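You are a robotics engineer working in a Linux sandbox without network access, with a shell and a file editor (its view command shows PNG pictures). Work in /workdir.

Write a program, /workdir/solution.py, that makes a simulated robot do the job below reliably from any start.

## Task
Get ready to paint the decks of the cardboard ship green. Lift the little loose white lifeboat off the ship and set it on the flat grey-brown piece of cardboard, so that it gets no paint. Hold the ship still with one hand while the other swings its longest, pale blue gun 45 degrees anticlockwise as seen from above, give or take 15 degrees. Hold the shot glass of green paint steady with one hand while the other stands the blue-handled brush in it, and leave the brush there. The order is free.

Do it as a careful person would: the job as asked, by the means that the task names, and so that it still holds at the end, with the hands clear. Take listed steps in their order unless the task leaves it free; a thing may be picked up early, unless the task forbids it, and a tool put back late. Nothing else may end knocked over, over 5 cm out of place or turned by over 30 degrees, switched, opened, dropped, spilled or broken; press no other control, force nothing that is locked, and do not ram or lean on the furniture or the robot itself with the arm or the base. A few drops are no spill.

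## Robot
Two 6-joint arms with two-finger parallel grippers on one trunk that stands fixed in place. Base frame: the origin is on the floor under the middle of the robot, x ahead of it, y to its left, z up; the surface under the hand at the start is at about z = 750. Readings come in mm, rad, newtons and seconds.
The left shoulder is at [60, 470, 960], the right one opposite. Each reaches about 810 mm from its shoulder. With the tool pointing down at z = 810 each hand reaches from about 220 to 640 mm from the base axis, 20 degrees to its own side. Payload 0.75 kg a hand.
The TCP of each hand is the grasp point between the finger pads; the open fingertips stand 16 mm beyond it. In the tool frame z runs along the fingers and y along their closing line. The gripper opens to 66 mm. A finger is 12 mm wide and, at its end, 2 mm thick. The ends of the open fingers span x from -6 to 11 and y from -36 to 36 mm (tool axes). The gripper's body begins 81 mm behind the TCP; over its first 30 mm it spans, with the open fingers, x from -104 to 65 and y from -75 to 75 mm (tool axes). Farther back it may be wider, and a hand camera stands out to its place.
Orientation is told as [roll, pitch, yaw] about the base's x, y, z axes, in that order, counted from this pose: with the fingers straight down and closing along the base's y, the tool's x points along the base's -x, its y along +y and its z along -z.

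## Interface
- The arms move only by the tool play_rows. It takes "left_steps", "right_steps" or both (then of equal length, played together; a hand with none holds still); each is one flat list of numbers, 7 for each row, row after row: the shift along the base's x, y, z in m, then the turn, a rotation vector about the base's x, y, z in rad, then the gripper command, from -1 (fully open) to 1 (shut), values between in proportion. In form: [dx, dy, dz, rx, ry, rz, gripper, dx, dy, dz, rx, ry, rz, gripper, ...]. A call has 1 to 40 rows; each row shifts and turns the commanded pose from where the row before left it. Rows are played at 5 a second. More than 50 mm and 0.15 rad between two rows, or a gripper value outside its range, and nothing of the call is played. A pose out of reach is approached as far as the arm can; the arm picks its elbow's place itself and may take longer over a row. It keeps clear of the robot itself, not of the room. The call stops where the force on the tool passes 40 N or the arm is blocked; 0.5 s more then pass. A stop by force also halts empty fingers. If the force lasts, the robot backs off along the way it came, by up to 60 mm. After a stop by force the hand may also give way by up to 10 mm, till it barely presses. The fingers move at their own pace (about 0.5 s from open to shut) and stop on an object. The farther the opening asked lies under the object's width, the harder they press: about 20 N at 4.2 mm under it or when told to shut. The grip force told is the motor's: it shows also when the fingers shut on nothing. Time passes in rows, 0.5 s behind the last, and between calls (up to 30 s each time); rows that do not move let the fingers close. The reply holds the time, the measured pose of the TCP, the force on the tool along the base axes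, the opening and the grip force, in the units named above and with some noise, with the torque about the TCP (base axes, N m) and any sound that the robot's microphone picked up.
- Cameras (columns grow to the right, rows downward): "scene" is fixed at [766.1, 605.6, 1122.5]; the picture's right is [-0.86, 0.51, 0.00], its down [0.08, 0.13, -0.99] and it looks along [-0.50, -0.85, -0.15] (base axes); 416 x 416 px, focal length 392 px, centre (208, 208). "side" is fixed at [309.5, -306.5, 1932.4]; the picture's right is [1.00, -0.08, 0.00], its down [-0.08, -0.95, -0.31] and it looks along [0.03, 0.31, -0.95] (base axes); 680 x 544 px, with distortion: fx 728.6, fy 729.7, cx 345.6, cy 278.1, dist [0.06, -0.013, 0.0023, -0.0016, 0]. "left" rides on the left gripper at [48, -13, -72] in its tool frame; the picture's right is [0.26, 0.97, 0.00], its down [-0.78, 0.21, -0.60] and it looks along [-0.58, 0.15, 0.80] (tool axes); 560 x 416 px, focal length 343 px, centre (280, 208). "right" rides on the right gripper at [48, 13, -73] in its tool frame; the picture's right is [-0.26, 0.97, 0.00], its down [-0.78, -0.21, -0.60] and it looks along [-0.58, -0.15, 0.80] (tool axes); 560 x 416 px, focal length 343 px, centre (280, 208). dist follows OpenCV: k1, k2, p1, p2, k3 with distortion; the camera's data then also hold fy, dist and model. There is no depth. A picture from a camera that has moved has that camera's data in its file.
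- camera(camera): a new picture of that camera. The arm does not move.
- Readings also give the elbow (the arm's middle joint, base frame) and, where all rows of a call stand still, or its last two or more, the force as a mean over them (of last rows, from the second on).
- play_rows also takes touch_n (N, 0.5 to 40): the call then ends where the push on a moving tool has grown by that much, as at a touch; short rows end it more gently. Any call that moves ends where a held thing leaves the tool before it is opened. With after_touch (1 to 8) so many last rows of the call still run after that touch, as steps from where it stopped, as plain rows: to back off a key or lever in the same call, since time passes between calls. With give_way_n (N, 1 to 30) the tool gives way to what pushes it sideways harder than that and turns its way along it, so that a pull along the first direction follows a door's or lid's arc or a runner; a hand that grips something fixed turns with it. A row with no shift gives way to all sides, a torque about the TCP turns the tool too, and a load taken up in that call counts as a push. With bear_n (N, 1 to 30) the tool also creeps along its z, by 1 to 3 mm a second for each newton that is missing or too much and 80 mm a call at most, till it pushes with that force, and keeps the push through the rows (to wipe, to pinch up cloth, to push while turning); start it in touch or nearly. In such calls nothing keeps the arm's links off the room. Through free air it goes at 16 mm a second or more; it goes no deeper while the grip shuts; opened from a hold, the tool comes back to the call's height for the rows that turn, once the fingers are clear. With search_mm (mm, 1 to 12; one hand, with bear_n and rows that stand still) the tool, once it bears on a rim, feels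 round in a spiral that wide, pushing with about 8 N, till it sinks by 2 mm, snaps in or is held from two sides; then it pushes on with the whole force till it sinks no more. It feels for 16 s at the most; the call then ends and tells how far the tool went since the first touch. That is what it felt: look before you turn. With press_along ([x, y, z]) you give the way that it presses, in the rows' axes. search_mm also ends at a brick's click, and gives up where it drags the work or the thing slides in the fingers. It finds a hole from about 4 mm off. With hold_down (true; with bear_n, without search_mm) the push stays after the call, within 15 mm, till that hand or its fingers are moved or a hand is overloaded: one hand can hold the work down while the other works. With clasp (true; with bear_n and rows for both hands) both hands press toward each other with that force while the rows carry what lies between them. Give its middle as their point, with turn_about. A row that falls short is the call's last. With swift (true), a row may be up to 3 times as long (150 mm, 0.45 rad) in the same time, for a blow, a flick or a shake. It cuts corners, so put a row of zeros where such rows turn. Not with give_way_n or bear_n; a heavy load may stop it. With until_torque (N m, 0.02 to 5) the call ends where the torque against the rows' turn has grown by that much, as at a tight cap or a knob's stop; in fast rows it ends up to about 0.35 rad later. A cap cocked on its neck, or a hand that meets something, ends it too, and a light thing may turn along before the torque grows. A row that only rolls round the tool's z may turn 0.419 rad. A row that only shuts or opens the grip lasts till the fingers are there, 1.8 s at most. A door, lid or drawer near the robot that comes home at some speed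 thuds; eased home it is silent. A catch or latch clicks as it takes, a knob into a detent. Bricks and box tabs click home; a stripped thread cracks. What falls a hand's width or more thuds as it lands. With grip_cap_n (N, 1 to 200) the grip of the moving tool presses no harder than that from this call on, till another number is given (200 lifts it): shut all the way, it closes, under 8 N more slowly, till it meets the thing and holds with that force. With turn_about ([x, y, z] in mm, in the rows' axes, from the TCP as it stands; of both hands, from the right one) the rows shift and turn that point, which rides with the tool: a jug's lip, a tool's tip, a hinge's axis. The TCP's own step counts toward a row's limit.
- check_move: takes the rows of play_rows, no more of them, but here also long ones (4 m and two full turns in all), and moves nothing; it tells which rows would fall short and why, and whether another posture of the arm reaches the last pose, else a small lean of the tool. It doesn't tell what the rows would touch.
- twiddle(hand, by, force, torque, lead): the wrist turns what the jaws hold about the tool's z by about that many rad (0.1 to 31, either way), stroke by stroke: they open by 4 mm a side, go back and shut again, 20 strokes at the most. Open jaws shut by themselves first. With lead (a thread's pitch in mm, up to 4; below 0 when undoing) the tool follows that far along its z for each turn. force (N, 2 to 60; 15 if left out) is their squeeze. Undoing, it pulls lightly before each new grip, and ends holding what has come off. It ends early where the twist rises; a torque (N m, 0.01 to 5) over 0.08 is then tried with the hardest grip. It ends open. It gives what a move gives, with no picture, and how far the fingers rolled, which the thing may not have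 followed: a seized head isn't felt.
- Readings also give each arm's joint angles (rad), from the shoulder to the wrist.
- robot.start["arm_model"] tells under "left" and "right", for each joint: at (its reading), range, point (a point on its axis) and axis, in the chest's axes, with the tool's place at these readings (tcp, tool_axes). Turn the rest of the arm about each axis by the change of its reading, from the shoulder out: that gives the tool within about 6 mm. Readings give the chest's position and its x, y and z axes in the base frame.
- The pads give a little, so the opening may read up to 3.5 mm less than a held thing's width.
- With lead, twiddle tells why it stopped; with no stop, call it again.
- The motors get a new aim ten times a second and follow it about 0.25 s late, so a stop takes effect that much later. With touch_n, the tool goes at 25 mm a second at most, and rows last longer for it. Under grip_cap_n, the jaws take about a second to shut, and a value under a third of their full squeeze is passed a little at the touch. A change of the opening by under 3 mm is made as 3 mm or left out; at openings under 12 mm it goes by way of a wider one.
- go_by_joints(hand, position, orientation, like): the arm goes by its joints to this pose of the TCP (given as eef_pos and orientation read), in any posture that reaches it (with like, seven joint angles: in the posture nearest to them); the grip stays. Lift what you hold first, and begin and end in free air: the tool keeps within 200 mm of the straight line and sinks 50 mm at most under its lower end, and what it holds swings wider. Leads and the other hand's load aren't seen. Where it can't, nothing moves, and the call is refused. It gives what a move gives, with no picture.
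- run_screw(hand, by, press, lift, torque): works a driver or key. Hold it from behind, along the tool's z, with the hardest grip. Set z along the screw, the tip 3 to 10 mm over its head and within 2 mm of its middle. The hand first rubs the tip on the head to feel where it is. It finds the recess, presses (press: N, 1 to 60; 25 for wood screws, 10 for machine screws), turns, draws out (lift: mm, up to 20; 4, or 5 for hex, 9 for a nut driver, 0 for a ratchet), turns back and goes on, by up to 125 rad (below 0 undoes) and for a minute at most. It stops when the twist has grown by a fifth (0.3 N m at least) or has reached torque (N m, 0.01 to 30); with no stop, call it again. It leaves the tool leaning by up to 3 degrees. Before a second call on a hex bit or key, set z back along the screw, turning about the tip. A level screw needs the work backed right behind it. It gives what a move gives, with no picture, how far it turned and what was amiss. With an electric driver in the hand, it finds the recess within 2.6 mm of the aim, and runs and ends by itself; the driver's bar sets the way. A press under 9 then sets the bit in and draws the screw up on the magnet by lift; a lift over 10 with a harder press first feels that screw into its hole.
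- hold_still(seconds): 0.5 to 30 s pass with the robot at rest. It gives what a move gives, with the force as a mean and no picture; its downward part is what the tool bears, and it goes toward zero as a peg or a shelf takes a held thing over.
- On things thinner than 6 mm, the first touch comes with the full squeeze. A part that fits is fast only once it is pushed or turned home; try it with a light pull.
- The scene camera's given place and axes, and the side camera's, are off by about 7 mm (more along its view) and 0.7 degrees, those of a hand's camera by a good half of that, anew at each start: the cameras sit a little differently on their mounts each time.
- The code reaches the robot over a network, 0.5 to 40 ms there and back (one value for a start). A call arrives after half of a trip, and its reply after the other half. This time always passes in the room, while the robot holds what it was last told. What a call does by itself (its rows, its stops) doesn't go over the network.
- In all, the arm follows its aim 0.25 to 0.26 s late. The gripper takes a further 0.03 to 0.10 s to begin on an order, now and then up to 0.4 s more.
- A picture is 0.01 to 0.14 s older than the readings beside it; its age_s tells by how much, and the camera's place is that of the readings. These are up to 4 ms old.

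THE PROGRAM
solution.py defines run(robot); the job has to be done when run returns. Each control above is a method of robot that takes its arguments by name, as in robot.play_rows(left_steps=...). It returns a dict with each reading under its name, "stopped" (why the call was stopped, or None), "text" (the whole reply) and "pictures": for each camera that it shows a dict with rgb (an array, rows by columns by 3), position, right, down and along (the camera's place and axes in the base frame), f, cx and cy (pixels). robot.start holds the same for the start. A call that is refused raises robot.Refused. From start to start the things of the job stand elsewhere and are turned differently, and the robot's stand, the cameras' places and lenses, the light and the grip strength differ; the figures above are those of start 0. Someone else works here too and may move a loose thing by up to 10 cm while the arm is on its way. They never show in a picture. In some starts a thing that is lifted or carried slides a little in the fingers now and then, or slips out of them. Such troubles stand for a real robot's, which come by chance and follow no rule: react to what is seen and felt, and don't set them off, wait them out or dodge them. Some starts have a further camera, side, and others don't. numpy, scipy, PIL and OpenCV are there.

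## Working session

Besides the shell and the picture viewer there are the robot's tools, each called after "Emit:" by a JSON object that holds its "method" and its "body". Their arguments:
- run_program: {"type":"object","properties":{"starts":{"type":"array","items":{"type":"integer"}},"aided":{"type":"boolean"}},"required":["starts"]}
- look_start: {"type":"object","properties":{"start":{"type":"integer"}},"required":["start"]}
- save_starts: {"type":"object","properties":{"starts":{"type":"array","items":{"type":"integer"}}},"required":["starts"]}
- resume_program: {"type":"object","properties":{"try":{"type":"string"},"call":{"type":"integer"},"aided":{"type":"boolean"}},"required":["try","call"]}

Start 0 reads:
time: 0.0
left_eef_pos: [306.1, 178.1, 1116.9]
left_orientation: [0.009, 0.007, -0.001]
left_contact_force: [-0.1, 0.1, 0.7]
left_ft_torque: [-0.01, 0.03, -0.03]
left_finger_gap: 66.1
left_grasp_force: 0.0
left_joint angles: [0.871, 0.106, 0.0, 1.248, 0.0, 1.799, 0.869]
left_elbow: [119.2, 400.2, 1251.9]
right_eef_pos: [341.6, -702.4, 1090.2]
right_orientation: [0.022, 0.03, -0.002]
right_contact_force: [-0.3, -0.4, 0.2]
right_ft_torque: [-0.01, -0.03, 0.04]
right_finger_gap: 66.1
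right_grasp_force: 0.1
right_joint angles: [-0.689, 0.051, 0.0, 1.41, -0.002, 1.721, -0.688]
right_elbow: [117.0, -517.1, 1257.0]
chest position: [-0.1, 0.1, 959.8]
chest axes: [[1.0, -0.0002, 0.0], [0.0002, 1.0, 0.0], [0.0, 0.0, 1.0]]
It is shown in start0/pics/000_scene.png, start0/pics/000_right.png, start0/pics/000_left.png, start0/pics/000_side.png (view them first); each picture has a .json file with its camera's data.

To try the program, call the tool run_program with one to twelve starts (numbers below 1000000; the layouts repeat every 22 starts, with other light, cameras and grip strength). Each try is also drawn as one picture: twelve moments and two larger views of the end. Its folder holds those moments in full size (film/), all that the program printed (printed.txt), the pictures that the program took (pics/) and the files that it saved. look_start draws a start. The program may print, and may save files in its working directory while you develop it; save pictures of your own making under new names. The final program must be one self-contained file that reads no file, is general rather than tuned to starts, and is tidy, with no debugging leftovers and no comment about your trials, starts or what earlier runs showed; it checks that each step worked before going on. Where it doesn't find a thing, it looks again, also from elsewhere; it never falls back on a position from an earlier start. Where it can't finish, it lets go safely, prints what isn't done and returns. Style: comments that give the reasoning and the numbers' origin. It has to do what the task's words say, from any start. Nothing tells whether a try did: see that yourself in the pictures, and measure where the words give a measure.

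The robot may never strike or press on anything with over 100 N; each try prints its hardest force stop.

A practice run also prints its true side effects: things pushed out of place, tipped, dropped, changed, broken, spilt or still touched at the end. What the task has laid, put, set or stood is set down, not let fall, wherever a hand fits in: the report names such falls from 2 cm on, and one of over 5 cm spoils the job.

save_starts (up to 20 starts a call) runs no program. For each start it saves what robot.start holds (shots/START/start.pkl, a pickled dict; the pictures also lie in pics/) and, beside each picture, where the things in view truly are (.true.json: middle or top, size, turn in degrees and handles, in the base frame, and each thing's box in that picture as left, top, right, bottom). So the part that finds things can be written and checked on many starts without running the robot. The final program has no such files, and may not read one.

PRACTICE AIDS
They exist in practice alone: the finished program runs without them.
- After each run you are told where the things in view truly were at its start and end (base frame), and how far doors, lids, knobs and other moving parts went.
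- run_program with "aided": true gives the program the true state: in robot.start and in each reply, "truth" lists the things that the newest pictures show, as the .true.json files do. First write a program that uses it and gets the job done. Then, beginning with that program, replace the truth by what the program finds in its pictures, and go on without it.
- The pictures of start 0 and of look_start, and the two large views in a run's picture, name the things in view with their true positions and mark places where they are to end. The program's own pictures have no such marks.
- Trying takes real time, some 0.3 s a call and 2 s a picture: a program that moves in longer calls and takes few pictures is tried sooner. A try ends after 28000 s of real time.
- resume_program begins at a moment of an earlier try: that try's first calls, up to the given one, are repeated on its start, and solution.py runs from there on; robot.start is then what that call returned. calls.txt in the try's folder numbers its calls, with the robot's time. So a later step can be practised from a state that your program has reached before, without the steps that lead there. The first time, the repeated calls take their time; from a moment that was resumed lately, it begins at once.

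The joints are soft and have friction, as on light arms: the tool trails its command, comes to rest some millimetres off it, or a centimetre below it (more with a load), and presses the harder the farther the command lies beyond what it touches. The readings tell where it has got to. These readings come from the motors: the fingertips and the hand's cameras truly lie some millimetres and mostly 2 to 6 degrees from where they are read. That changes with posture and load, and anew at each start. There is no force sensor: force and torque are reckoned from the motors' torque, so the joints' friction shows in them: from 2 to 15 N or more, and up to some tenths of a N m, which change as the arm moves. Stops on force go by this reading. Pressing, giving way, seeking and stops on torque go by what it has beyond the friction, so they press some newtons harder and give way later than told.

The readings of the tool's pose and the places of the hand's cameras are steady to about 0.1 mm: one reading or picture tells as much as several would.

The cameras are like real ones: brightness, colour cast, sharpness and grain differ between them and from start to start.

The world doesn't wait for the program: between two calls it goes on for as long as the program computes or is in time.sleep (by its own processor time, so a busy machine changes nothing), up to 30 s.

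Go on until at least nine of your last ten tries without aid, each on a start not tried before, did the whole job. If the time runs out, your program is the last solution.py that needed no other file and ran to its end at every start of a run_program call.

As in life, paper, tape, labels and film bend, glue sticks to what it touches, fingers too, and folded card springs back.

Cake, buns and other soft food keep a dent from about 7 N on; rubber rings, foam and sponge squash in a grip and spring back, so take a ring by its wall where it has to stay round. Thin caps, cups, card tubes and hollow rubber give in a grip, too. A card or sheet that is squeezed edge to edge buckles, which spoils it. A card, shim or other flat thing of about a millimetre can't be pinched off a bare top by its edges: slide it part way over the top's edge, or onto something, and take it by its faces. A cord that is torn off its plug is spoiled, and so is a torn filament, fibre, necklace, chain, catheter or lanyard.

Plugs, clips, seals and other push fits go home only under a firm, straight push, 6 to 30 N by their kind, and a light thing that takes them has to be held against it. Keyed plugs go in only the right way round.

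```bash
cd /workdir; ls -laR . | head -50; for f in start0/pics/*.json; do echo $f; cat $f; echo; done; nproc; free -g; python3 -V; pip list 2>/dev/null
```

```text
.:
total 16
drwxr-xr-x  4 agent agent 4096 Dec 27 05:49 .
drwxr-xr-x 22 root  root  4096 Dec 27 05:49 ..
drwxr-xr-x  2 agent agent 4096 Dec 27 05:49 pics
drwxr-xr-x  3 agent agent 4096 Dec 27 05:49 start0

./pics:
total 8
drwxr-xr-x 2 agent agent 4096 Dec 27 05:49 .
drwxr-xr-x 4 agent agent 4096 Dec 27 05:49 ..

./start0:
total 12
drwxr-xr-x 3 agent agent 4096 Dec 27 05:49 .
drwxr-xr-x 4 agent agent 4096 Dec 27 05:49 ..
drwxr-xr-x 2 agent agent 4096 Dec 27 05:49 pics

./start0/pics:
total 1404
drwxr-xr-x 2 agent agent   4096 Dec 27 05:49 .
drwxr-xr-x 3 agent agent   4096 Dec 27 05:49 ..
-rw-r--r-- 1 agent agent    195 Jan  1  1970 000_left.json
-rw-r--r-- 1 agent agent 250284 Jan  1  1970 000_left.png
-rw-r--r-- 1 agent agent    195 Jan  1  1970 000_right.json
-rw-r--r-- 1 agent agent 321322 Jan  1  1970 000_right.png
-rw-r--r-- 1 agent agent    196 Jan  1  1970 000_scene.json
-rw-r--r-- 1 agent agent 301748 Jan  1  1970 000_scene.png
-rw-r--r-- 1 agent agent    272 Jan  1  1970 000_side.json
-rw-r--r-- 1 agent agent 531902 Jan  1  1970 000_side.png
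start0/pics/000_left.json
{"position": [257.9, 165.5, 1189.7], "right": [-0.2537, 0.9673, 0.0099], "down": [0.7806, 0.1987, 0.5926], "along": [0.5712, 0.158, -0.8054], "f": 343.3, "cx": 280.0, "cy": 208.0, "age_s": 0.033}
start0/pics/000_right.json
{"position": [294.9, -690.3, 1165.4], "right": [0.26, 0.9655, 0.014], "down": [0.7928, -0.2217, 0.5679], "along": [0.5514, -0.1365, -0.8231], "f": 343.3, "cx": 280.0, "cy": 208.0, "age_s": 0.022}
start0/pics/000_scene.json
{"position": [766.1, 605.6, 1122.5], "right": [-0.8624, 0.5063, 0.0], "down": [0.0761, 0.1296, -0.9887], "along": [-0.5005, -0.8526, -0.1502], "f": 391.9, "cx": 208.0, "cy": 208.0, "age_s": 0.051}
start0/pics/000_side.json
{"position": [309.5, -306.5, 1932.4], "right": [0.9967, -0.081, 0.0], "down": [-0.0769, -0.9462, -0.3143], "along": [0.0254, 0.3132, -0.9493], "f": 728.6, "cx": 345.6, "cy": 278.1, "fy": 729.7, "dist": [0.06, -0.013, 0.0023, -0.0016, 0], "model": "radial", "age_s": 0.066}
2
               total        used        free      shared  buff/cache   available
Mem:               3           0           3           0           0           3
Swap:              0           0           0
Python 3.13.15
```

View /workdir/start0/pics/000_scene.png

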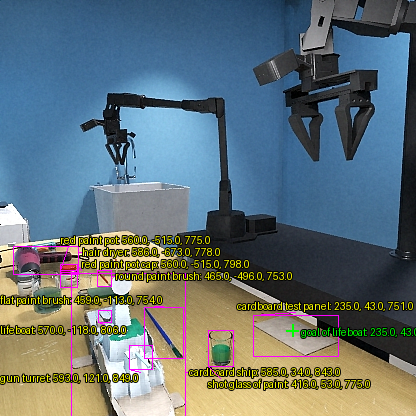

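View /workdir/start0/pics/000_side.png

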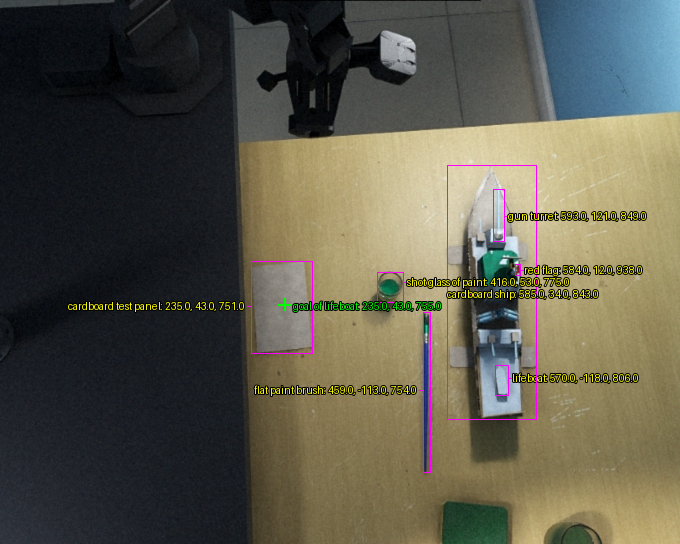

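View /workdir/start0/pics/000_left.png

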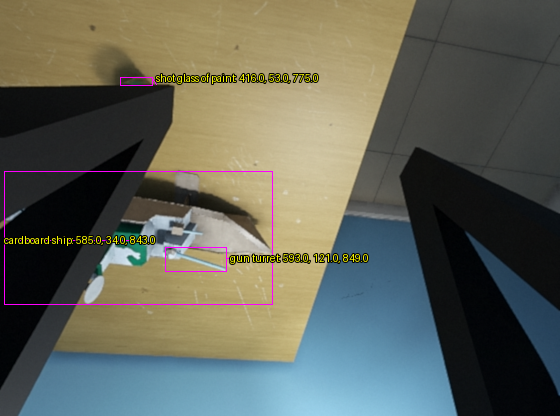

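View /workdir/start0/pics/000_right.png

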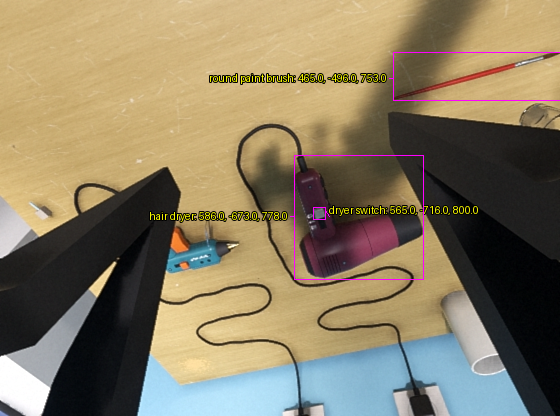

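Emit:
{"method": "save_starts", "body": {"starts": [0,1,2,3,4,5,6,7,8,9,10,11,12,13,14,15,16,17,18,19]}}

```text
shots/0: start.pkl, pics/000_scene.true.json, pics/000_right.true.json, pics/000_left.true.json, pics/000_side.true.json
shots/1: start.pkl, pics/000_scene.true.json, pics/000_right.true.json, pics/000_left.true.json, pics/000_side.true.json
shots/2: start.pkl, pics/000_scene.true.json, pics/000_right.true.json, pics/000_left.true.json, pics/000_side.true.json
shots/3: start.pkl, pics/000_scene.true.json, pics/000_right.true.json, pics/000_left.true.json, pics/000_side.true.json
shots/4: start.pkl, pics/000_scene.true.json, pics/000_right.true.json, pics/000_left.true.json, pics/000_side.true.json
shots/5: start.pkl, pics/000_scene.true.json, pics/000_right.true.json, pics/000_left.true.json, pics/000_side.true.json
shots/6: start.pkl, pics/000_scene.true.json, pics/000_right.true.json, pics/000_left.true.json, pics/000_side.true.json
shots/7: start.pkl, pics/000_scene.true.json, pics/000_right.true.json, pics/000_left.true.json, pics/000_side.true.json
shots/8: start.pkl, pics/000_scene.true.json, pics/000_right.true.json, pics/000_left.true.json, pics/000_side.true.json
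shots/9: start.pkl, pics/000_scene.true.json, pics/000_right.true.json, pics/000_left.true.json, pics/000_side.true.json
shots/10: start.pkl, pics/000_scene.true.json, pics/000_right.true.json, pics/000_left.true.json, pics/000_side.true.json
shots/11: start.pkl, pics/000_scene.true.json, pics/000_right.true.json, pics/000_left.true.json, pics/000_side.true.json
shots/12: start.pkl, pics/000_scene.true.json, pics/000_right.true.json, pics/000_left.true.json, pics/000_side.true.json
shots/13: start.pkl, pics/000_scene.true.json, pics/000_right.true.json, pics/000_left.true.json, pics/000_side.true.json
shots/14: start.pkl, pics/000_scene.true.json, pics/000_right.true.json, pics/000_left.true.json, pics/000_side.true.json
shots/15: start.pkl, pics/000_scene.true.json, pics/000_right.true.json, pics/000_left.true.json, pics/000_side.true.json
shots/16: start.pkl, pics/000_scene.true.json, pics/000_right.true.json, pics/000_left.true.json, pics/000_side.true.json
shots/17: start.pkl, pics/000_scene.true.json, pics/000_right.true.json, pics/000_left.true.json, pics/000_side.true.json
shots/18: start.pkl, pics/000_scene.true.json, pics/000_right.true.json, pics/000_left.true.json, pics/000_side.true.json
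shots/19: start.pkl, pics/000_scene.true.json, pics/000_right.true.json, pics/000_left.true.json, pics/000_side.true.json
```

Emit:
{"method": "save_starts", "body": {"starts": [20,21,22,23,24,25,26,27,28,29,30,31,32,33,34,35,36,37,38,39]}}

```text
shots/20: start.pkl, pics/000_scene.true.json, pics/000_right.true.json, pics/000_left.true.json, pics/000_side.true.json
shots/21: start.pkl, pics/000_scene.true.json, pics/000_right.true.json, pics/000_left.true.json, pics/000_side.true.json
shots/22: start.pkl, pics/000_scene.true.json, pics/000_right.true.json, pics/000_left.true.json, pics/000_side.true.json
shots/23: start.pkl, pics/000_scene.true.json, pics/000_right.true.json, pics/000_left.true.json, pics/000_side.true.json
shots/24: start.pkl, pics/000_scene.true.json, pics/000_right.true.json, pics/000_left.true.json, pics/000_side.true.json
shots/25: start.pkl, pics/000_scene.true.json, pics/000_right.true.json, pics/000_left.true.json, pics/000_side.true.json
shots/26: start.pkl, pics/000_scene.true.json, pics/000_right.true.json, pics/000_left.true.json, pics/000_side.true.json
shots/27: start.pkl, pics/000_scene.true.json, pics/000_right.true.json, pics/000_left.true.json, pics/000_side.true.json
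shots/28: start.pkl, pics/000_scene.true.json, pics/000_right.true.json, pics/000_left.true.json, pics/000_side.true.json
shots/29: start.pkl, pics/000_scene.true.json, pics/000_right.true.json, pics/000_left.true.json, pics/000_side.true.json
shots/30: start.pkl, pics/000_scene.true.json, pics/000_right.true.json, pics/000_left.true.json, pics/000_side.true.json
shots/31: start.pkl, pics/000_scene.true.json, pics/000_right.true.json, pics/000_left.true.json, pics/000_side.true.json
shots/32: start.pkl, pics/000_scene.true.json, pics/000_right.true.json, pics/000_left.true.json, pics/000_side.true.json
shots/33: start.pkl, pics/000_scene.true.json, pics/000_right.true.json, pics/000_left.true.json, pics/000_side.true.json
shots/34: start.pkl, pics/000_scene.true.json, pics/000_right.true.json, pics/000_left.true.json, pics/000_side.true.json
shots/35: start.pkl, pics/000_scene.true.json, pics/000_right.true.json, pics/000_left.true.json, pics/000_side.true.json
shots/36: start.pkl, pics/000_scene.true.json, pics/000_right.true.json, pics/000_left.true.json, pics/000_side.true.json
shots/37: start.pkl, pics/000_scene.true.json, pics/000_right.true.json, pics/000_left.true.json, pics/000_side.true.json
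shots/38: start.pkl, pics/000_scene.true.json, pics/000_right.true.json, pics/000_left.true.json, pics/000_side.true.json
shots/39: start.pkl, pics/000_scene.true.json, pics/000_right.true.json, pics/000_left.true.json, pics/000_side.true.json
```

```bash
cd /workdir; mkdir -p dev view; cat > dev/tab.py <<'E'
import pickle,json,numpy as np,sys
for s in range(40):
    st=pickle.load(open(f'shots/{s}/start.pkl','rb'))
    T={}
    for c in ['side','scene','left','right']:
        try:
            for t in json.load(open(f'shots/{s}/pics/000_{c}.true.json'))['things']: T[t['name']]=t
        except Exception as e: pass
    def f(n):
        t=T.get(n)
        if not t: return n[:4]+' -'
        return f"{[int(v) for v in t['centre']]} {t.get('yaw',0):.0f}"
    g=T.get('gun turret',{})
    print(s,'S' if 'side' in st['pictures'] else '-', 'ship',f('cardboard ship'),'boat',f('lifeboat'),'piv',g.get('pivot'),g.get('handles'),g.get('now'),'glass',f('shot glass of paint'),'brush',f('flat paint brush'),'panel',f('cardboard test panel'))
print()
for s in range(40):
    st=pickle.load(open(f'shots/{s}/start.pkl','rb'))
    p=st['pictures']
    print(s,st['left_eef_pos'],st['right_eef_pos'],st['chest position'],p['scene']['position'],p['scene']['along'],p['scene']['f'],p['scene']['rgb'].shape, p['left']['f'],p['left']['rgb'].shape, (p['side']['position'],p['side']['along']) if 'side' in p else None)
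E
python3 dev/tab.py
```

```text
0 S ship [585, 34, 843] -96 boat [570, -118, 806] -90 piv [592.0, 106.0, 842.0] [[596.0, 152.0, 854.0]] 0.0 glass [416, 53, 775] -105 brush [459, -113, 754] 83 panel [235, 43, 751] -88
1 S ship [585, -16, 843] -96 boat [570, -168, 806] -90 piv [592.0, 56.0, 842.0] [[596.0, 102.0, 854.0]] 0.0 glass [409, 24, 775] -75 brush [429, -181, 754] 87 panel [295, -187, 751] -91
2 S ship [585, 34, 843] -96 boat [570, -118, 806] -90 piv [592.0, 106.0, 842.0] [[596.0, 152.0, 854.0]] 0.0 glass [391, 107, 775] 154 brush [327, -146, 754] 3 panel [256, 12, 751] 101
3 S ship [585, -66, 843] -96 boat [570, -218, 806] -90 piv [592.0, 6.0, 842.0] [[596.0, 52.0, 854.0]] 0.0 glass [425, 103, 775] 3 brush [408, -245, 754] 73 panel [239, -58, 751] -139
4 S ship [535, 34, 843] -96 boat [520, -118, 806] -90 piv [542.0, 106.0, 842.0] [[546.0, 152.0, 854.0]] 0.0 glass [383, 68, 775] -61 brush [387, -131, 754] -81 panel [243, 2, 751] -168
5 S ship [535, 34, 843] -96 boat [520, -118, 806] -90 piv [542.0, 106.0, 842.0] [[546.0, 152.0, 854.0]] 0.0 glass [336, 113, 775] -11 brush [409, -113, 754] 83 panel [270, -147, 751] -169
6 S ship [535, -16, 843] -96 boat [520, -168, 806] -90 piv [542.0, 56.0, 842.0] [[546.0, 102.0, 854.0]] 0.0 glass [357, 138, 775] -162 brush [409, -163, 754] 83 panel [233, -1, 751] -168
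7 S ship [535, -16, 843] -96 boat [520, -168, 806] -90 piv [542.0, 56.0, 842.0] [[546.0, 102.0, 854.0]] 0.0 glass [330, -27, 775] 86 brush [342, -274, 754] -3 panel [229, -161, 751] 0
8 S ship [585, -16, 843] -96 boat [570, -168, 806] -90 piv [592.0, 56.0, 842.0] [[596.0, 102.0, 854.0]] 0.0 glass [402, 108, 775] 14 brush [425, -131, 754] -95 panel [280, -97, 751] -38
9 S ship [585, 34, 843] -96 boat [570, -118, 806] -90 piv [592.0, 106.0, 842.0] [[596.0, 152.0, 854.0]] 0.0 glass [369, 161, 775] 179 brush [408, -10, 754] 80 panel [228, 25, 751] 53
10 S ship [585, -16, 843] -96 boat [570, -168, 806] -90 piv [592.0, 56.0, 842.0] [[596.0, 102.0, 854.0]] 0.0 glass [436, 150, 775] -173 brush [459, -163, 754] 83 panel [296, -85, 751] -31
11 S ship [535, -16, 843] -96 boat [520, -168, 806] -90 piv [542.0, 56.0, 842.0] [[546.0, 102.0, 854.0]] 0.0 glass [370, 14, 775] -143 brush [410, -163, 754] 83 panel [264, -170, 751] 32
12 S ship [585, 34, 843] -96 boat [570, -118, 806] -90 piv [592.0, 106.0, 842.0] [[596.0, 152.0, 854.0]] 0.0 glass [447, 119, 775] -80 brush [397, -104, 754] 85 panel [269, -11, 751] -137
13 S ship [535, -16, 843] -96 boat [520, -168, 806] -90 piv [542.0, 56.0, 842.0] [[546.0, 102.0, 854.0]] 0.0 glass [362, 30, 775] -172 brush [388, -180, 754] 102 panel [243, 45, 751] 110
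14 S ship [535, -16, 843] -96 boat [520, -168, 806] -90 piv [542.0, 56.0, 842.0] [[546.0, 102.0, 854.0]] 0.0 glass [401, 63, 775] -28 brush [410, -163, 754] 83 panel [292, -221, 751] 12
15 S ship [585, 34, 843] -96 boat [570, -118, 806] -90 piv [592.0, 106.0, 842.0] [[596.0, 152.0, 854.0]] 0.0 glass [375, 48, 775] 33 brush [463, -129, 754] 91 panel [273, -124, 751] -81
16 S ship [535, 34, 843] -96 boat [520, -118, 806] -90 piv [542.0, 106.0, 842.0] [[546.0, 152.0, 854.0]] 0.0 glass [402, 130, 775] -58 brush [383, -61, 754] 89 panel [255, -182, 751] -40
17 S ship [585, 34, 843] -96 boat [570, -118, 806] -90 piv [592.0, 106.0, 842.0] [[596.0, 152.0, 854.0]] 0.0 glass [398, 113, 775] -75 brush [444, -147, 754] 76 panel [258, 78, 751] 65
18 S ship [535, -16, 843] -96 boat [520, -168, 806] -90 piv [542.0, 56.0, 842.0] [[546.0, 102.0, 854.0]] 0.0 glass [352, 37, 775] -4 brush [410, -163, 754] 83 panel [279, -201, 751] 27
19 S ship [535, 34, 843] -96 boat [520, -118, 806] -90 piv [542.0, 106.0, 842.0] [[546.0, 152.0, 854.0]] 0.0 glass [393, 155, 775] -23 brush [409, -113, 754] 83 panel [228, 76, 751] -20
20 S ship [535, -16, 843] -96 boat [520, -168, 806] -90 piv [542.0, 56.0, 842.0] [[546.0, 102.0, 854.0]] 0.0 glass [396, 84, 775] -161 brush [409, -163, 754] 83 panel [282, 43, 751] -41
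21 S ship [585, 34, 843] -96 boat [570, -118, 806] -90 piv [592.0, 106.0, 842.0] [[596.0, 152.0, 854.0]] 0.0 glass [336, 94, 775] 99 brush [338, -172, 754] 7 panel [259, -48, 751] -15
22 S ship [585, 34, 843] -96 boat [570, -118, 806] -90 piv [592.0, 106.0, 842.0] [[596.0, 152.0, 854.0]] 0.0 glass [416, 53, 775] -105 brush [460, -113, 754] 83 panel [235, 43, 751] -88
23 S ship [585, -16, 843] -96 boat [570, -168, 806] -90 piv [592.0, 56.0, 842.0] [[596.0, 102.0, 854.0]] 0.0 glass [409, 24, 775] -75 brush [429, -181, 754] 87 panel [295, -187, 751] -91
24 S ship [585, 34, 843] -96 boat [570, -118, 806] -90 piv [592.0, 106.0, 842.0] [[596.0, 152.0, 854.0]] 0.0 glass [391, 107, 775] 154 brush [327, -146, 754] 3 panel [256, 12, 751] 101
25 S ship [585, -66, 843] -96 boat [570, -218, 806] -90 piv [592.0, 6.0, 842.0] [[596.0, 52.0, 854.0]] 0.0 glass [425, 103, 775] 3 brush [408, -245, 754] 73 panel [239, -58, 751] -139
26 S ship [535, 34, 843] -96 boat [520, -118, 806] -90 piv [542.0, 106.0, 842.0] [[546.0, 152.0, 854.0]] 0.0 glass [383, 68, 775] -61 brush [387, -131, 754] -81 panel [243, 2, 751] -168
27 S ship [535, 34, 843] -96 boat [520, -118, 806] -90 piv [542.0, 106.0, 842.0] [[546.0, 152.0, 854.0]] 0.0 glass [336, 113, 775] -11 brush [409, -113, 754] 83 panel [270, -147, 751] -169
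28 S ship [535, -16, 843] -96 boat [520, -168, 806] -90 piv [542.0, 56.0, 842.0] [[546.0, 102.0, 854.0]] 0.0 glass [357, 138, 775] -162 brush [409, -163, 754] 83 panel [233, -1, 751] -168
29 S ship [535, -16, 843] -96 boat [520, -168, 806] -90 piv [542.0, 56.0, 842.0] [[546.0, 102.0, 854.0]] 0.0 glass [330, -27, 775] 86 brush [342, -274, 754] -3 panel [229, -161, 751] 0
30 S ship [585, -16, 843] -96 boat [570, -168, 806] -90 piv [592.0, 56.0, 842.0] [[596.0, 102.0, 854.0]] 0.0 glass [402, 108, 775] 14 brush [425, -131, 754] -95 panel [280, -97, 751] -38
31 S ship [585, 34, 843] -96 boat [570, -118, 806] -90 piv [592.0, 106.0, 842.0] [[596.0, 152.0, 854.0]] 0.0 glass [369, 161, 775] 179 brush [408, -10, 754] 80 panel [228, 25, 751] 53
32 S ship [585, -16, 843] -96 boat [570, -168, 806] -90 piv [592.0, 56.0, 842.0] [[596.0, 102.0, 854.0]] 0.0 glass [436, 150, 775] -173 brush [459, -163, 754] 83 panel [296, -85, 751] -31
33 S ship [535, -16, 843] -96 boat [520, -168, 806] -90 piv [542.0, 56.0, 842.0] [[546.0, 102.0, 854.0]] 0.0 glass [370, 14, 775] -143 brush [409, -163, 754] 83 panel [264, -170, 751] 32
34 S ship [585, 34, 843] -96 boat [570, -118, 806] -90 piv [592.0, 106.0, 842.0] [[596.0, 152.0, 854.0]] 0.0 glass [447, 119, 775] -80 brush [397, -104, 754] 85 panel [269, -11, 751] -137
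35 S ship [535, -16, 843] -96 boat [520, -168, 806] -90 piv [542.0, 56.0, 842.0] [[546.0, 102.0, 854.0]] 0.0 glass [362, 30, 775] -172 brush [388, -180, 754] 102 panel [243, 45, 751] 110
36 S ship [535, -16, 843] -96 boat [520, -168, 806] -90 piv [542.0, 56.0, 842.0] [[546.0, 102.0, 854.0]] 0.0 glass [401, 63, 775] -28 brush [410, -163, 754] 83 panel [292, -221, 751] 12
37 S ship [585, 34, 843] -96 boat [570, -118, 806] -90 piv [592.0, 106.0, 842.0] [[596.0, 152.0, 854.0]] 0.0 glass [375, 48, 775] 33 brush [463, -129, 754] 91 panel [273, -124, 751] -81
38 S ship [535, 34, 843] -96 boat [520, -118, 806] -90 piv [542.0, 106.0, 842.0] [[546.0, 152.0, 854.0]] 0.0 glass [402, 130, 775] -58 brush [383, -61, 754] 89 panel [255, -182, 751] -40
39 S ship [585, 34, 843] -96 boat [570, -118, 806] -90 piv [592.0, 106.0, 842.0] [[596.0, 152.0, 854.0]] 0.0 glass [398, 113, 775] -75 brush [444, -147, 754] 76 panel [258, 78, 751] 65

0 [306.1, 178.1, 1116.9] [341.6, -702.4, 1090.2] [-0.1, 0.1, 959.8] [ 766.1  605.6 1122.5] [-0.5005 -0.8526 -0.1502] 391.9 (416, 416, 3) 343.3 (416, 560, 3) (array([ 309.5, -306.5, 1932.4]), array([ 0.0254,  0.3132, -0.9493]))
1 [281.0, 72.8, 1075.1] [306.7, -177.3, 1076.8] [-0.1, 0.0, 960.1] [ 672.6 -755.7 1231.5] [-0.3813  0.8454 -0.3741] 429.2 (416, 416, 3) 343.3 (416, 560, 3) (array([ 762.3,   90.4, 2061.7]), array([-0.3212, -0.1691, -0.9318]))
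2 [298.0, 192.0, 1133.5] [276.8, -86.9, 1076.0] [0.1, 0.2, 960.1] [  290.7 -1131.9  1234.1] [ 0.064   0.9705 -0.2322] 531.2 (416, 416, 3) 343.3 (416, 560, 3) (array([ 430. ,  220. , 1803.9]), array([-0.0633, -0.2295, -0.9713]))
3 [275.8, 90.2, 1076.1] [312.2, -168.4, 1121.0] [-0.1, -0.0, 960.1] [ 423.4 -896.3 1226.8] [-0.0483  0.9324 -0.3581] 394.5 (416, 416, 3) 343.3 (416, 560, 3) (array([ 465.6,  -14.5, 1799.1]), array([-0.084 , -0.1255, -0.9885]))
4 [307.2, 176.1, 1077.5] [274.7, -93.0, 1075.8] [-0.1, 0.2, 959.9] [  122.6 -1120.   1229.9] [ 0.179   0.9537 -0.2415] 551.9 (416, 416, 3) 343.3 (416, 560, 3) (array([ 497. ,  -60.4, 1770.6]), array([-0.1217,  0.0933, -0.9882]))
5 [271.6, 102.5, 1116.5] [272.5, -98.7, 1076.1] [0.1, -0.1, 960.0] [-190.  -581.7 1173. ] [ 0.5992  0.7465 -0.2893] 554.5 (416, 416, 3) 343.3 (416, 560, 3) (array([ 614.3,  132.4, 2092.8]), array([-0.2424, -0.1548, -0.9578]))
6 [308.1, 175.2, 1076.5] [263.5, -120.8, 1076.6] [-0.0, 0.0, 959.9] [ 759.9 -683.9 1211.2] [-0.4914  0.7978 -0.3493] 433.9 (416, 416, 3) 343.3 (416, 560, 3) (array([ 330.6,   18.9, 1800.4]), array([ 0.0518, -0.0302, -0.9982]))
7 [273.4, 98.4, 1075.6] [314.0, -163.9, 1076.6] [-0.1, -0.1, 959.9] [ 378.3 -838.  1162.4] [-0.0632  0.9571 -0.2827] 369.6 (416, 416, 3) 343.3 (416, 560, 3) (array([ 164.4,  -29.5, 1791.9]), array([ 0.1793, -0.0025, -0.9838]))
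8 [276.4, 88.8, 1075.9] [313.7, -164.2, 1108.2] [0.1, 0.1, 959.8] [ 412.8 -843.3 1109.6] [-0.0366  0.9775 -0.2076] 368.6 (416, 416, 3) 343.3 (416, 560, 3) (array([ 598.5,  199.1, 1742.1]), array([-0.2272, -0.2839, -0.9316]))
9 [348.1, 233.1, 1077.4] [283.8, -58.8, 1075.1] [-0.1, -0.0, 959.9] [ 412.8 -804.  1127.9] [-0.0538  0.9781 -0.2011] 359.7 (416, 416, 3) 343.3 (416, 560, 3) (array([ 571.8,   23.8, 1804.8]), array([-0.2422,  0.0268, -0.9698]))
10 [274.3, 93.8, 1076.0] [259.2, -650.2, 1119.6] [-0.0, 0.1, 960.0] [  321.  -1444.2  1244.2] [ 0.0402  0.9811 -0.1892] 571.5 (416, 416, 3) 343.3 (416, 560, 3) (array([ 399.6, -492.3, 1842.3]), array([-0.0428,  0.4322, -0.9007]))
11 [274.3, 94.7, 1076.6] [315.3, -162.1, 1076.6] [-0.1, -0.0, 960.1] [  234.5 -1528.5  1436. ] [ 0.1017  0.9459 -0.3082] 571.5 (416, 416, 3) 343.3 (416, 560, 3) (array([  91.7,   19.3, 1753.6]), array([ 0.3023, -0.0287, -0.9528]))
12 [263.6, 122.2, 1076.9] [346.3, -695.3, 1063.1] [-0.0, -0.1, 960.0] [  812.6 -1019.9  1152.1] [-0.5265  0.8315 -0.1772] 409.4 (416, 416, 3) 343.3 (416, 560, 3) (array([ 388.6, -469.1, 1891.3]), array([-0.0422,  0.4387, -0.8977]))
13 [318.1, 155.6, 1076.9] [261.9, -124.8, 1076.4] [-0.0, 0.0, 960.1] [ 819.2  562.8 1112.1] [-0.5867 -0.799  -0.132 ] 413.9 (416, 416, 3) 343.3 (416, 560, 3) (array([ 683.2, -200.4, 2072.9]), array([-0.2699,  0.1504, -0.9511]))
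14 [276.8, 88.2, 1076.2] [312.8, -165.5, 1077.0] [-0.2, -0.1, 960.1] [  93.5 -780.2 1151.8] [ 0.3717  0.8564 -0.3582] 462.9 (416, 416, 3) 343.3 (416, 560, 3) (array([ 772.7,   63.8, 2034.7]), array([-0.3789, -0.1268, -0.9167]))
15 [313.7, 164.7, 1076.8] [275.9, -90.6, 1111.2] [-0.1, 0.1, 959.9] [ 249.6  784.1 1187.3] [ 0.1244 -0.9658 -0.2277] 438.0 (416, 416, 3) 343.3 (416, 560, 3) (array([ 632.4,   88.6, 1747.7]), array([-0.2892, -0.1859, -0.939 ]))
16 [267.9, 111.7, 1076.7] [276.4, -88.0, 1110.4] [-0.0, 0.0, 959.9] [ 656.  -681.  1253.7] [-0.449   0.8013 -0.3955] 402.8 (416, 416, 3) 343.3 (416, 560, 3) (array([ 521.6, -231.3, 1727.3]), array([-0.1284,  0.2761, -0.9525]))
17 [315.0, 162.9, 1076.2] [277.3, -85.8, 1076.2] [-0.0, -0.1, 959.8] [  165.8 -1136.9  1248.3] [ 0.2256  0.9455 -0.235 ] 571.5 (416, 416, 3) 343.3 (416, 560, 3) (array([ 591. ,    2.7, 1767.5]), array([-0.2645,  0.0213, -0.9641]))
18 [275.8, 91.7, 1075.8] [315.7, -161.2, 1076.5] [0.2, 0.1, 959.9] [ 705.4 -721.3 1171.1] [-0.4825  0.8221 -0.3021] 431.5 (416, 416, 3) 343.3 (416, 560, 3) (array([ 523.9,  -19.8, 1758.2]), array([-0.2483, -0.0373, -0.968 ]))
19 [306.1, 178.2, 1077.0] [357.7, -681.2, 1063.9] [0.1, -0.0, 960.0] [  694.2 -1033.2  1204.6] [-0.4001  0.8855 -0.2363] 494.7 (416, 416, 3) 343.3 (416, 560, 3) (array([ 625.2, -147.8, 1858.6]), array([-0.2497,  0.1677, -0.9537]))
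20 [262.7, 123.1, 1077.0] [330.1, -714.7, 1062.2] [-0.0, 0.0, 959.8] [ 334.3  644.1 1156.4] [-0.0394 -0.9623 -0.2691] 378.1 (416, 416, 3) 343.3 (416, 560, 3) (array([ 154. , -227. , 1884.2]), array([ 0.1859, -0.0647, -0.9804]))
21 [314.9, 162.5, 1076.7] [338.3, -706.5, 1085.9] [-0.0, -0.1, 959.9] [  130.5 -1114.8  1235.3] [ 0.2027  0.9493 -0.2402] 571.5 (416, 416, 3) 343.3 (416, 560, 3) (array([ 560.3,  -91.7, 1897. ]), array([-0.1683,  0.0876, -0.9818]))
22 [264.4, 118.5, 1076.3] [341.8, -702.6, 1092.4] [0.0, 0.1, 960.1] [  663.1 -1059.8  1297. ] [-0.3336  0.8886 -0.3149] 468.0 (416, 416, 3) 343.3 (416, 560, 3) (array([ 660.5, -309. , 1872.7]), array([-0.3425,  0.1022, -0.9339]))
23 [277.4, 84.6, 1075.6] [300.4, -188.5, 1137.6] [0.1, -0.1, 960.2] [  245.7 -1151.7  1329.9] [ 0.1097  0.9378 -0.3294] 545.7 (416, 416, 3) 343.3 (416, 560, 3) (array([ 598.5,  -42.2, 1757.2]), array([-0.2506,  0.0235, -0.9678]))
24 [300.3, 187.9, 1110.1] [276.9, -87.2, 1075.8] [-0.1, 0.0, 960.1] [  156.6 -1125.9  1197. ] [ 0.2083  0.9563 -0.2054] 571.5 (416, 416, 3) 343.3 (416, 560, 3) (array([ 400.1,  186.5, 1813.5]), array([-0.0355, -0.1892, -0.9813]))
25 [268.3, 111.4, 1076.4] [265.3, -118.0, 1100.4] [-0.2, 0.0, 959.8] [  -59.1 -1584.4  1386.5] [ 0.2578  0.9283 -0.268 ] 571.5 (416, 416, 3) 343.3 (416, 560, 3) (array([ 648.7,  134.4, 2095.8]), array([-0.2097, -0.1976, -0.9576]))
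26 [268.7, 109.3, 1076.7] [279.3, -79.1, 1075.4] [-0.1, 0.3, 960.2] [   96.1 -1109.5  1255.2] [ 0.2012  0.9439 -0.2619] 551.5 (416, 416, 3) 343.3 (416, 560, 3) (array([ 734.3, -165.3, 2051.5]), array([-0.3064,  0.1486, -0.9402]))
27 [268.9, 109.6, 1076.3] [272.9, -97.4, 1076.1] [-0.0, 0.0, 960.0] [ 721.  -635.1 1256.1] [-0.4994  0.7642 -0.4081] 429.9 (416, 416, 3) 343.3 (416, 560, 3) (array([ 609.1,  135.7, 1723.2]), array([-0.2912, -0.2419, -0.9256]))
28 [261.7, 125.7, 1111.5] [334.8, -709.4, 1064.4] [0.1, -0.0, 960.0] [-220.2  411.3 1347.8] [ 0.6456 -0.5906 -0.4842] 426.7 (416, 416, 3) 343.3 (416, 560, 3) (array([ 549.3, -250. , 1873.7]), array([-0.1919,  0.2118, -0.9583]))
29 [283.2, 63.3, 1075.2] [304.6, -181.3, 1076.8] [0.1, -0.2, 959.9] [  172.8 -1986.9  1678.9] [ 0.0694  0.9354 -0.3467] 571.5 (416, 416, 3) 343.3 (416, 560, 3) (array([ 353.4,   37.5, 1798.5]), array([ 0.0027, -0.1114, -0.9938]))
30 [277.2, 86.7, 1075.7] [272.8, -96.8, 1075.9] [-0.1, 0.2, 959.9] [ 433.  -819.1 1212.8] [-0.0647  0.9419 -0.3295] 375.6 (416, 416, 3) 343.3 (416, 560, 3) (array([ 576.1,  119.9, 1768.3]), array([-0.1753, -0.236 , -0.9558]))
31 [310.5, 170.9, 1076.9] [279.6, -77.8, 1075.4] [0.1, 0.2, 960.1] [  301.1 -1469.4  1545.6] [ 0.0275  0.9334 -0.3577] 571.5 (416, 416, 3) 343.3 (416, 560, 3) (array([ 599.3,  -39.1, 1792.9]), array([-0.2205,  0.0971, -0.9705]))
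32 [275.6, 90.3, 1076.3] [273.5, -96.4, 1076.0] [0.0, -0.0, 960.0] [  284.1 -1168.   1270.5] [ 0.0831  0.9575 -0.2762] 555.4 (416, 416, 3) 343.3 (416, 560, 3) (array([ 446.2,   52. , 1787.5]), array([-0.0304, -0.187 , -0.9819]))
33 [278.3, 82.8, 1098.3] [295.1, -196.6, 1107.1] [-0.1, 0.0, 959.9] [   72.9 -1156.6  1164.3] [ 0.2334  0.9549 -0.1834] 557.9 (416, 416, 3) 343.3 (416, 560, 3) (array([ 574.6,   89.9, 1736.2]), array([-0.2055, -0.2218, -0.9532]))
34 [309.3, 173.9, 1119.1] [281.5, -69.0, 1076.1] [0.1, 0.1, 960.0] [ 797.   651.6 1246.1] [-0.4589 -0.8251 -0.3294] 475.9 (416, 416, 3) 343.3 (416, 560, 3) (array([ 565. ,  -10.7, 1782. ]), array([-0.1828,  0.067 , -0.9809]))
35 [271.7, 101.3, 1076.9] [321.9, -723.8, 1063.6] [-0.1, -0.0, 959.9] [  697.4 -1037.6  1309.4] [-0.4345  0.8331 -0.3423] 453.3 (416, 416, 3) 343.3 (416, 560, 3) (array([ 478.9, -270. , 1896.8]), array([-0.1228,  0.2092, -0.9701]))
36 [282.4, 68.6, 1075.8] [315.0, -161.6, 1076.6] [-0.1, -0.0, 960.2] [ 755.7 -652.2 1268. ] [-0.5282  0.7355 -0.4243] 430.4 (416, 416, 3) 343.3 (416, 560, 3) (array([ 452.6,  163.2, 1741. ]), array([-0.0603, -0.2812, -0.9578]))
37 [274.7, 93.1, 1075.8] [316.3, -159.5, 1076.8] [0.1, 0.1, 960.0] [   6.2 -689.8 1265.5] [ 0.4297  0.8215 -0.3749] 389.3 (416, 416, 3) 343.3 (416, 560, 3) (array([ 208. ,   70.6, 1788.3]), array([ 0.2013, -0.0886, -0.9755]))
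38 [314.6, 163.0, 1117.3] [275.2, -91.8, 1075.6] [-0.2, 0.2, 960.0] [ 769.1  599.8 1246.5] [-0.4953 -0.7969 -0.3458] 464.2 (416, 416, 3) 343.3 (416, 560, 3) (array([ 418.3, -161.7, 1765.7]), array([-0.088 ,  0.1414, -0.986 ]))
39 [262.6, 124.5, 1076.4] [281.3, -72.7, 1076.0] [0.1, 0.0, 960.0] [  109.4 -1486.5  1467.8] [ 0.1603  0.9375 -0.309 ] 571.5 (416, 416, 3) 343.3 (416, 560, 3) (array([ 424.2, -168.4, 1786.9]), array([ 0.0064,  0.1724, -0.985 ]))
```

```bash
cd /workdir; cat > dev/mont.py <<'E'
import cv2,numpy as np,sys
def mont(ims,cols,name,size=None):
    if size: ims=[cv2.resize(i,size,interpolation=cv2.INTER_AREA if size[0]<i.shape[1] else cv2.INTER_CUBIC) for i in ims]
    h=max(i.shape[0] for i in ims);w=max(i.shape[1] for i in ims)
    rows=(len(ims)+cols-1)//cols
    M=np.zeros((rows*h,cols*w,3),np.uint8)
    for k,i in enumerate(ims): M[k//cols*h:k//cols*h+i.shape[0],k%cols*w:k%cols*w+i.shape[1]]=i
    cv2.imwrite(name,M)
if __name__=='__main__':
    out=sys.argv[1];cols=int(sys.argv[2])
    mont([cv2.imread(f) for f in sys.argv[3:]],cols,out)
E
python3 dev/mont.py view/a.png 3 shots/{1,2,3,4,7,11}/pics/000_side.png; python3 dev/mont.py view/b.png 4 shots/{1,2,3,4,5,6,7,8,13,14,15,16}/pics/000_scene.png
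```

```text
(no output)
```

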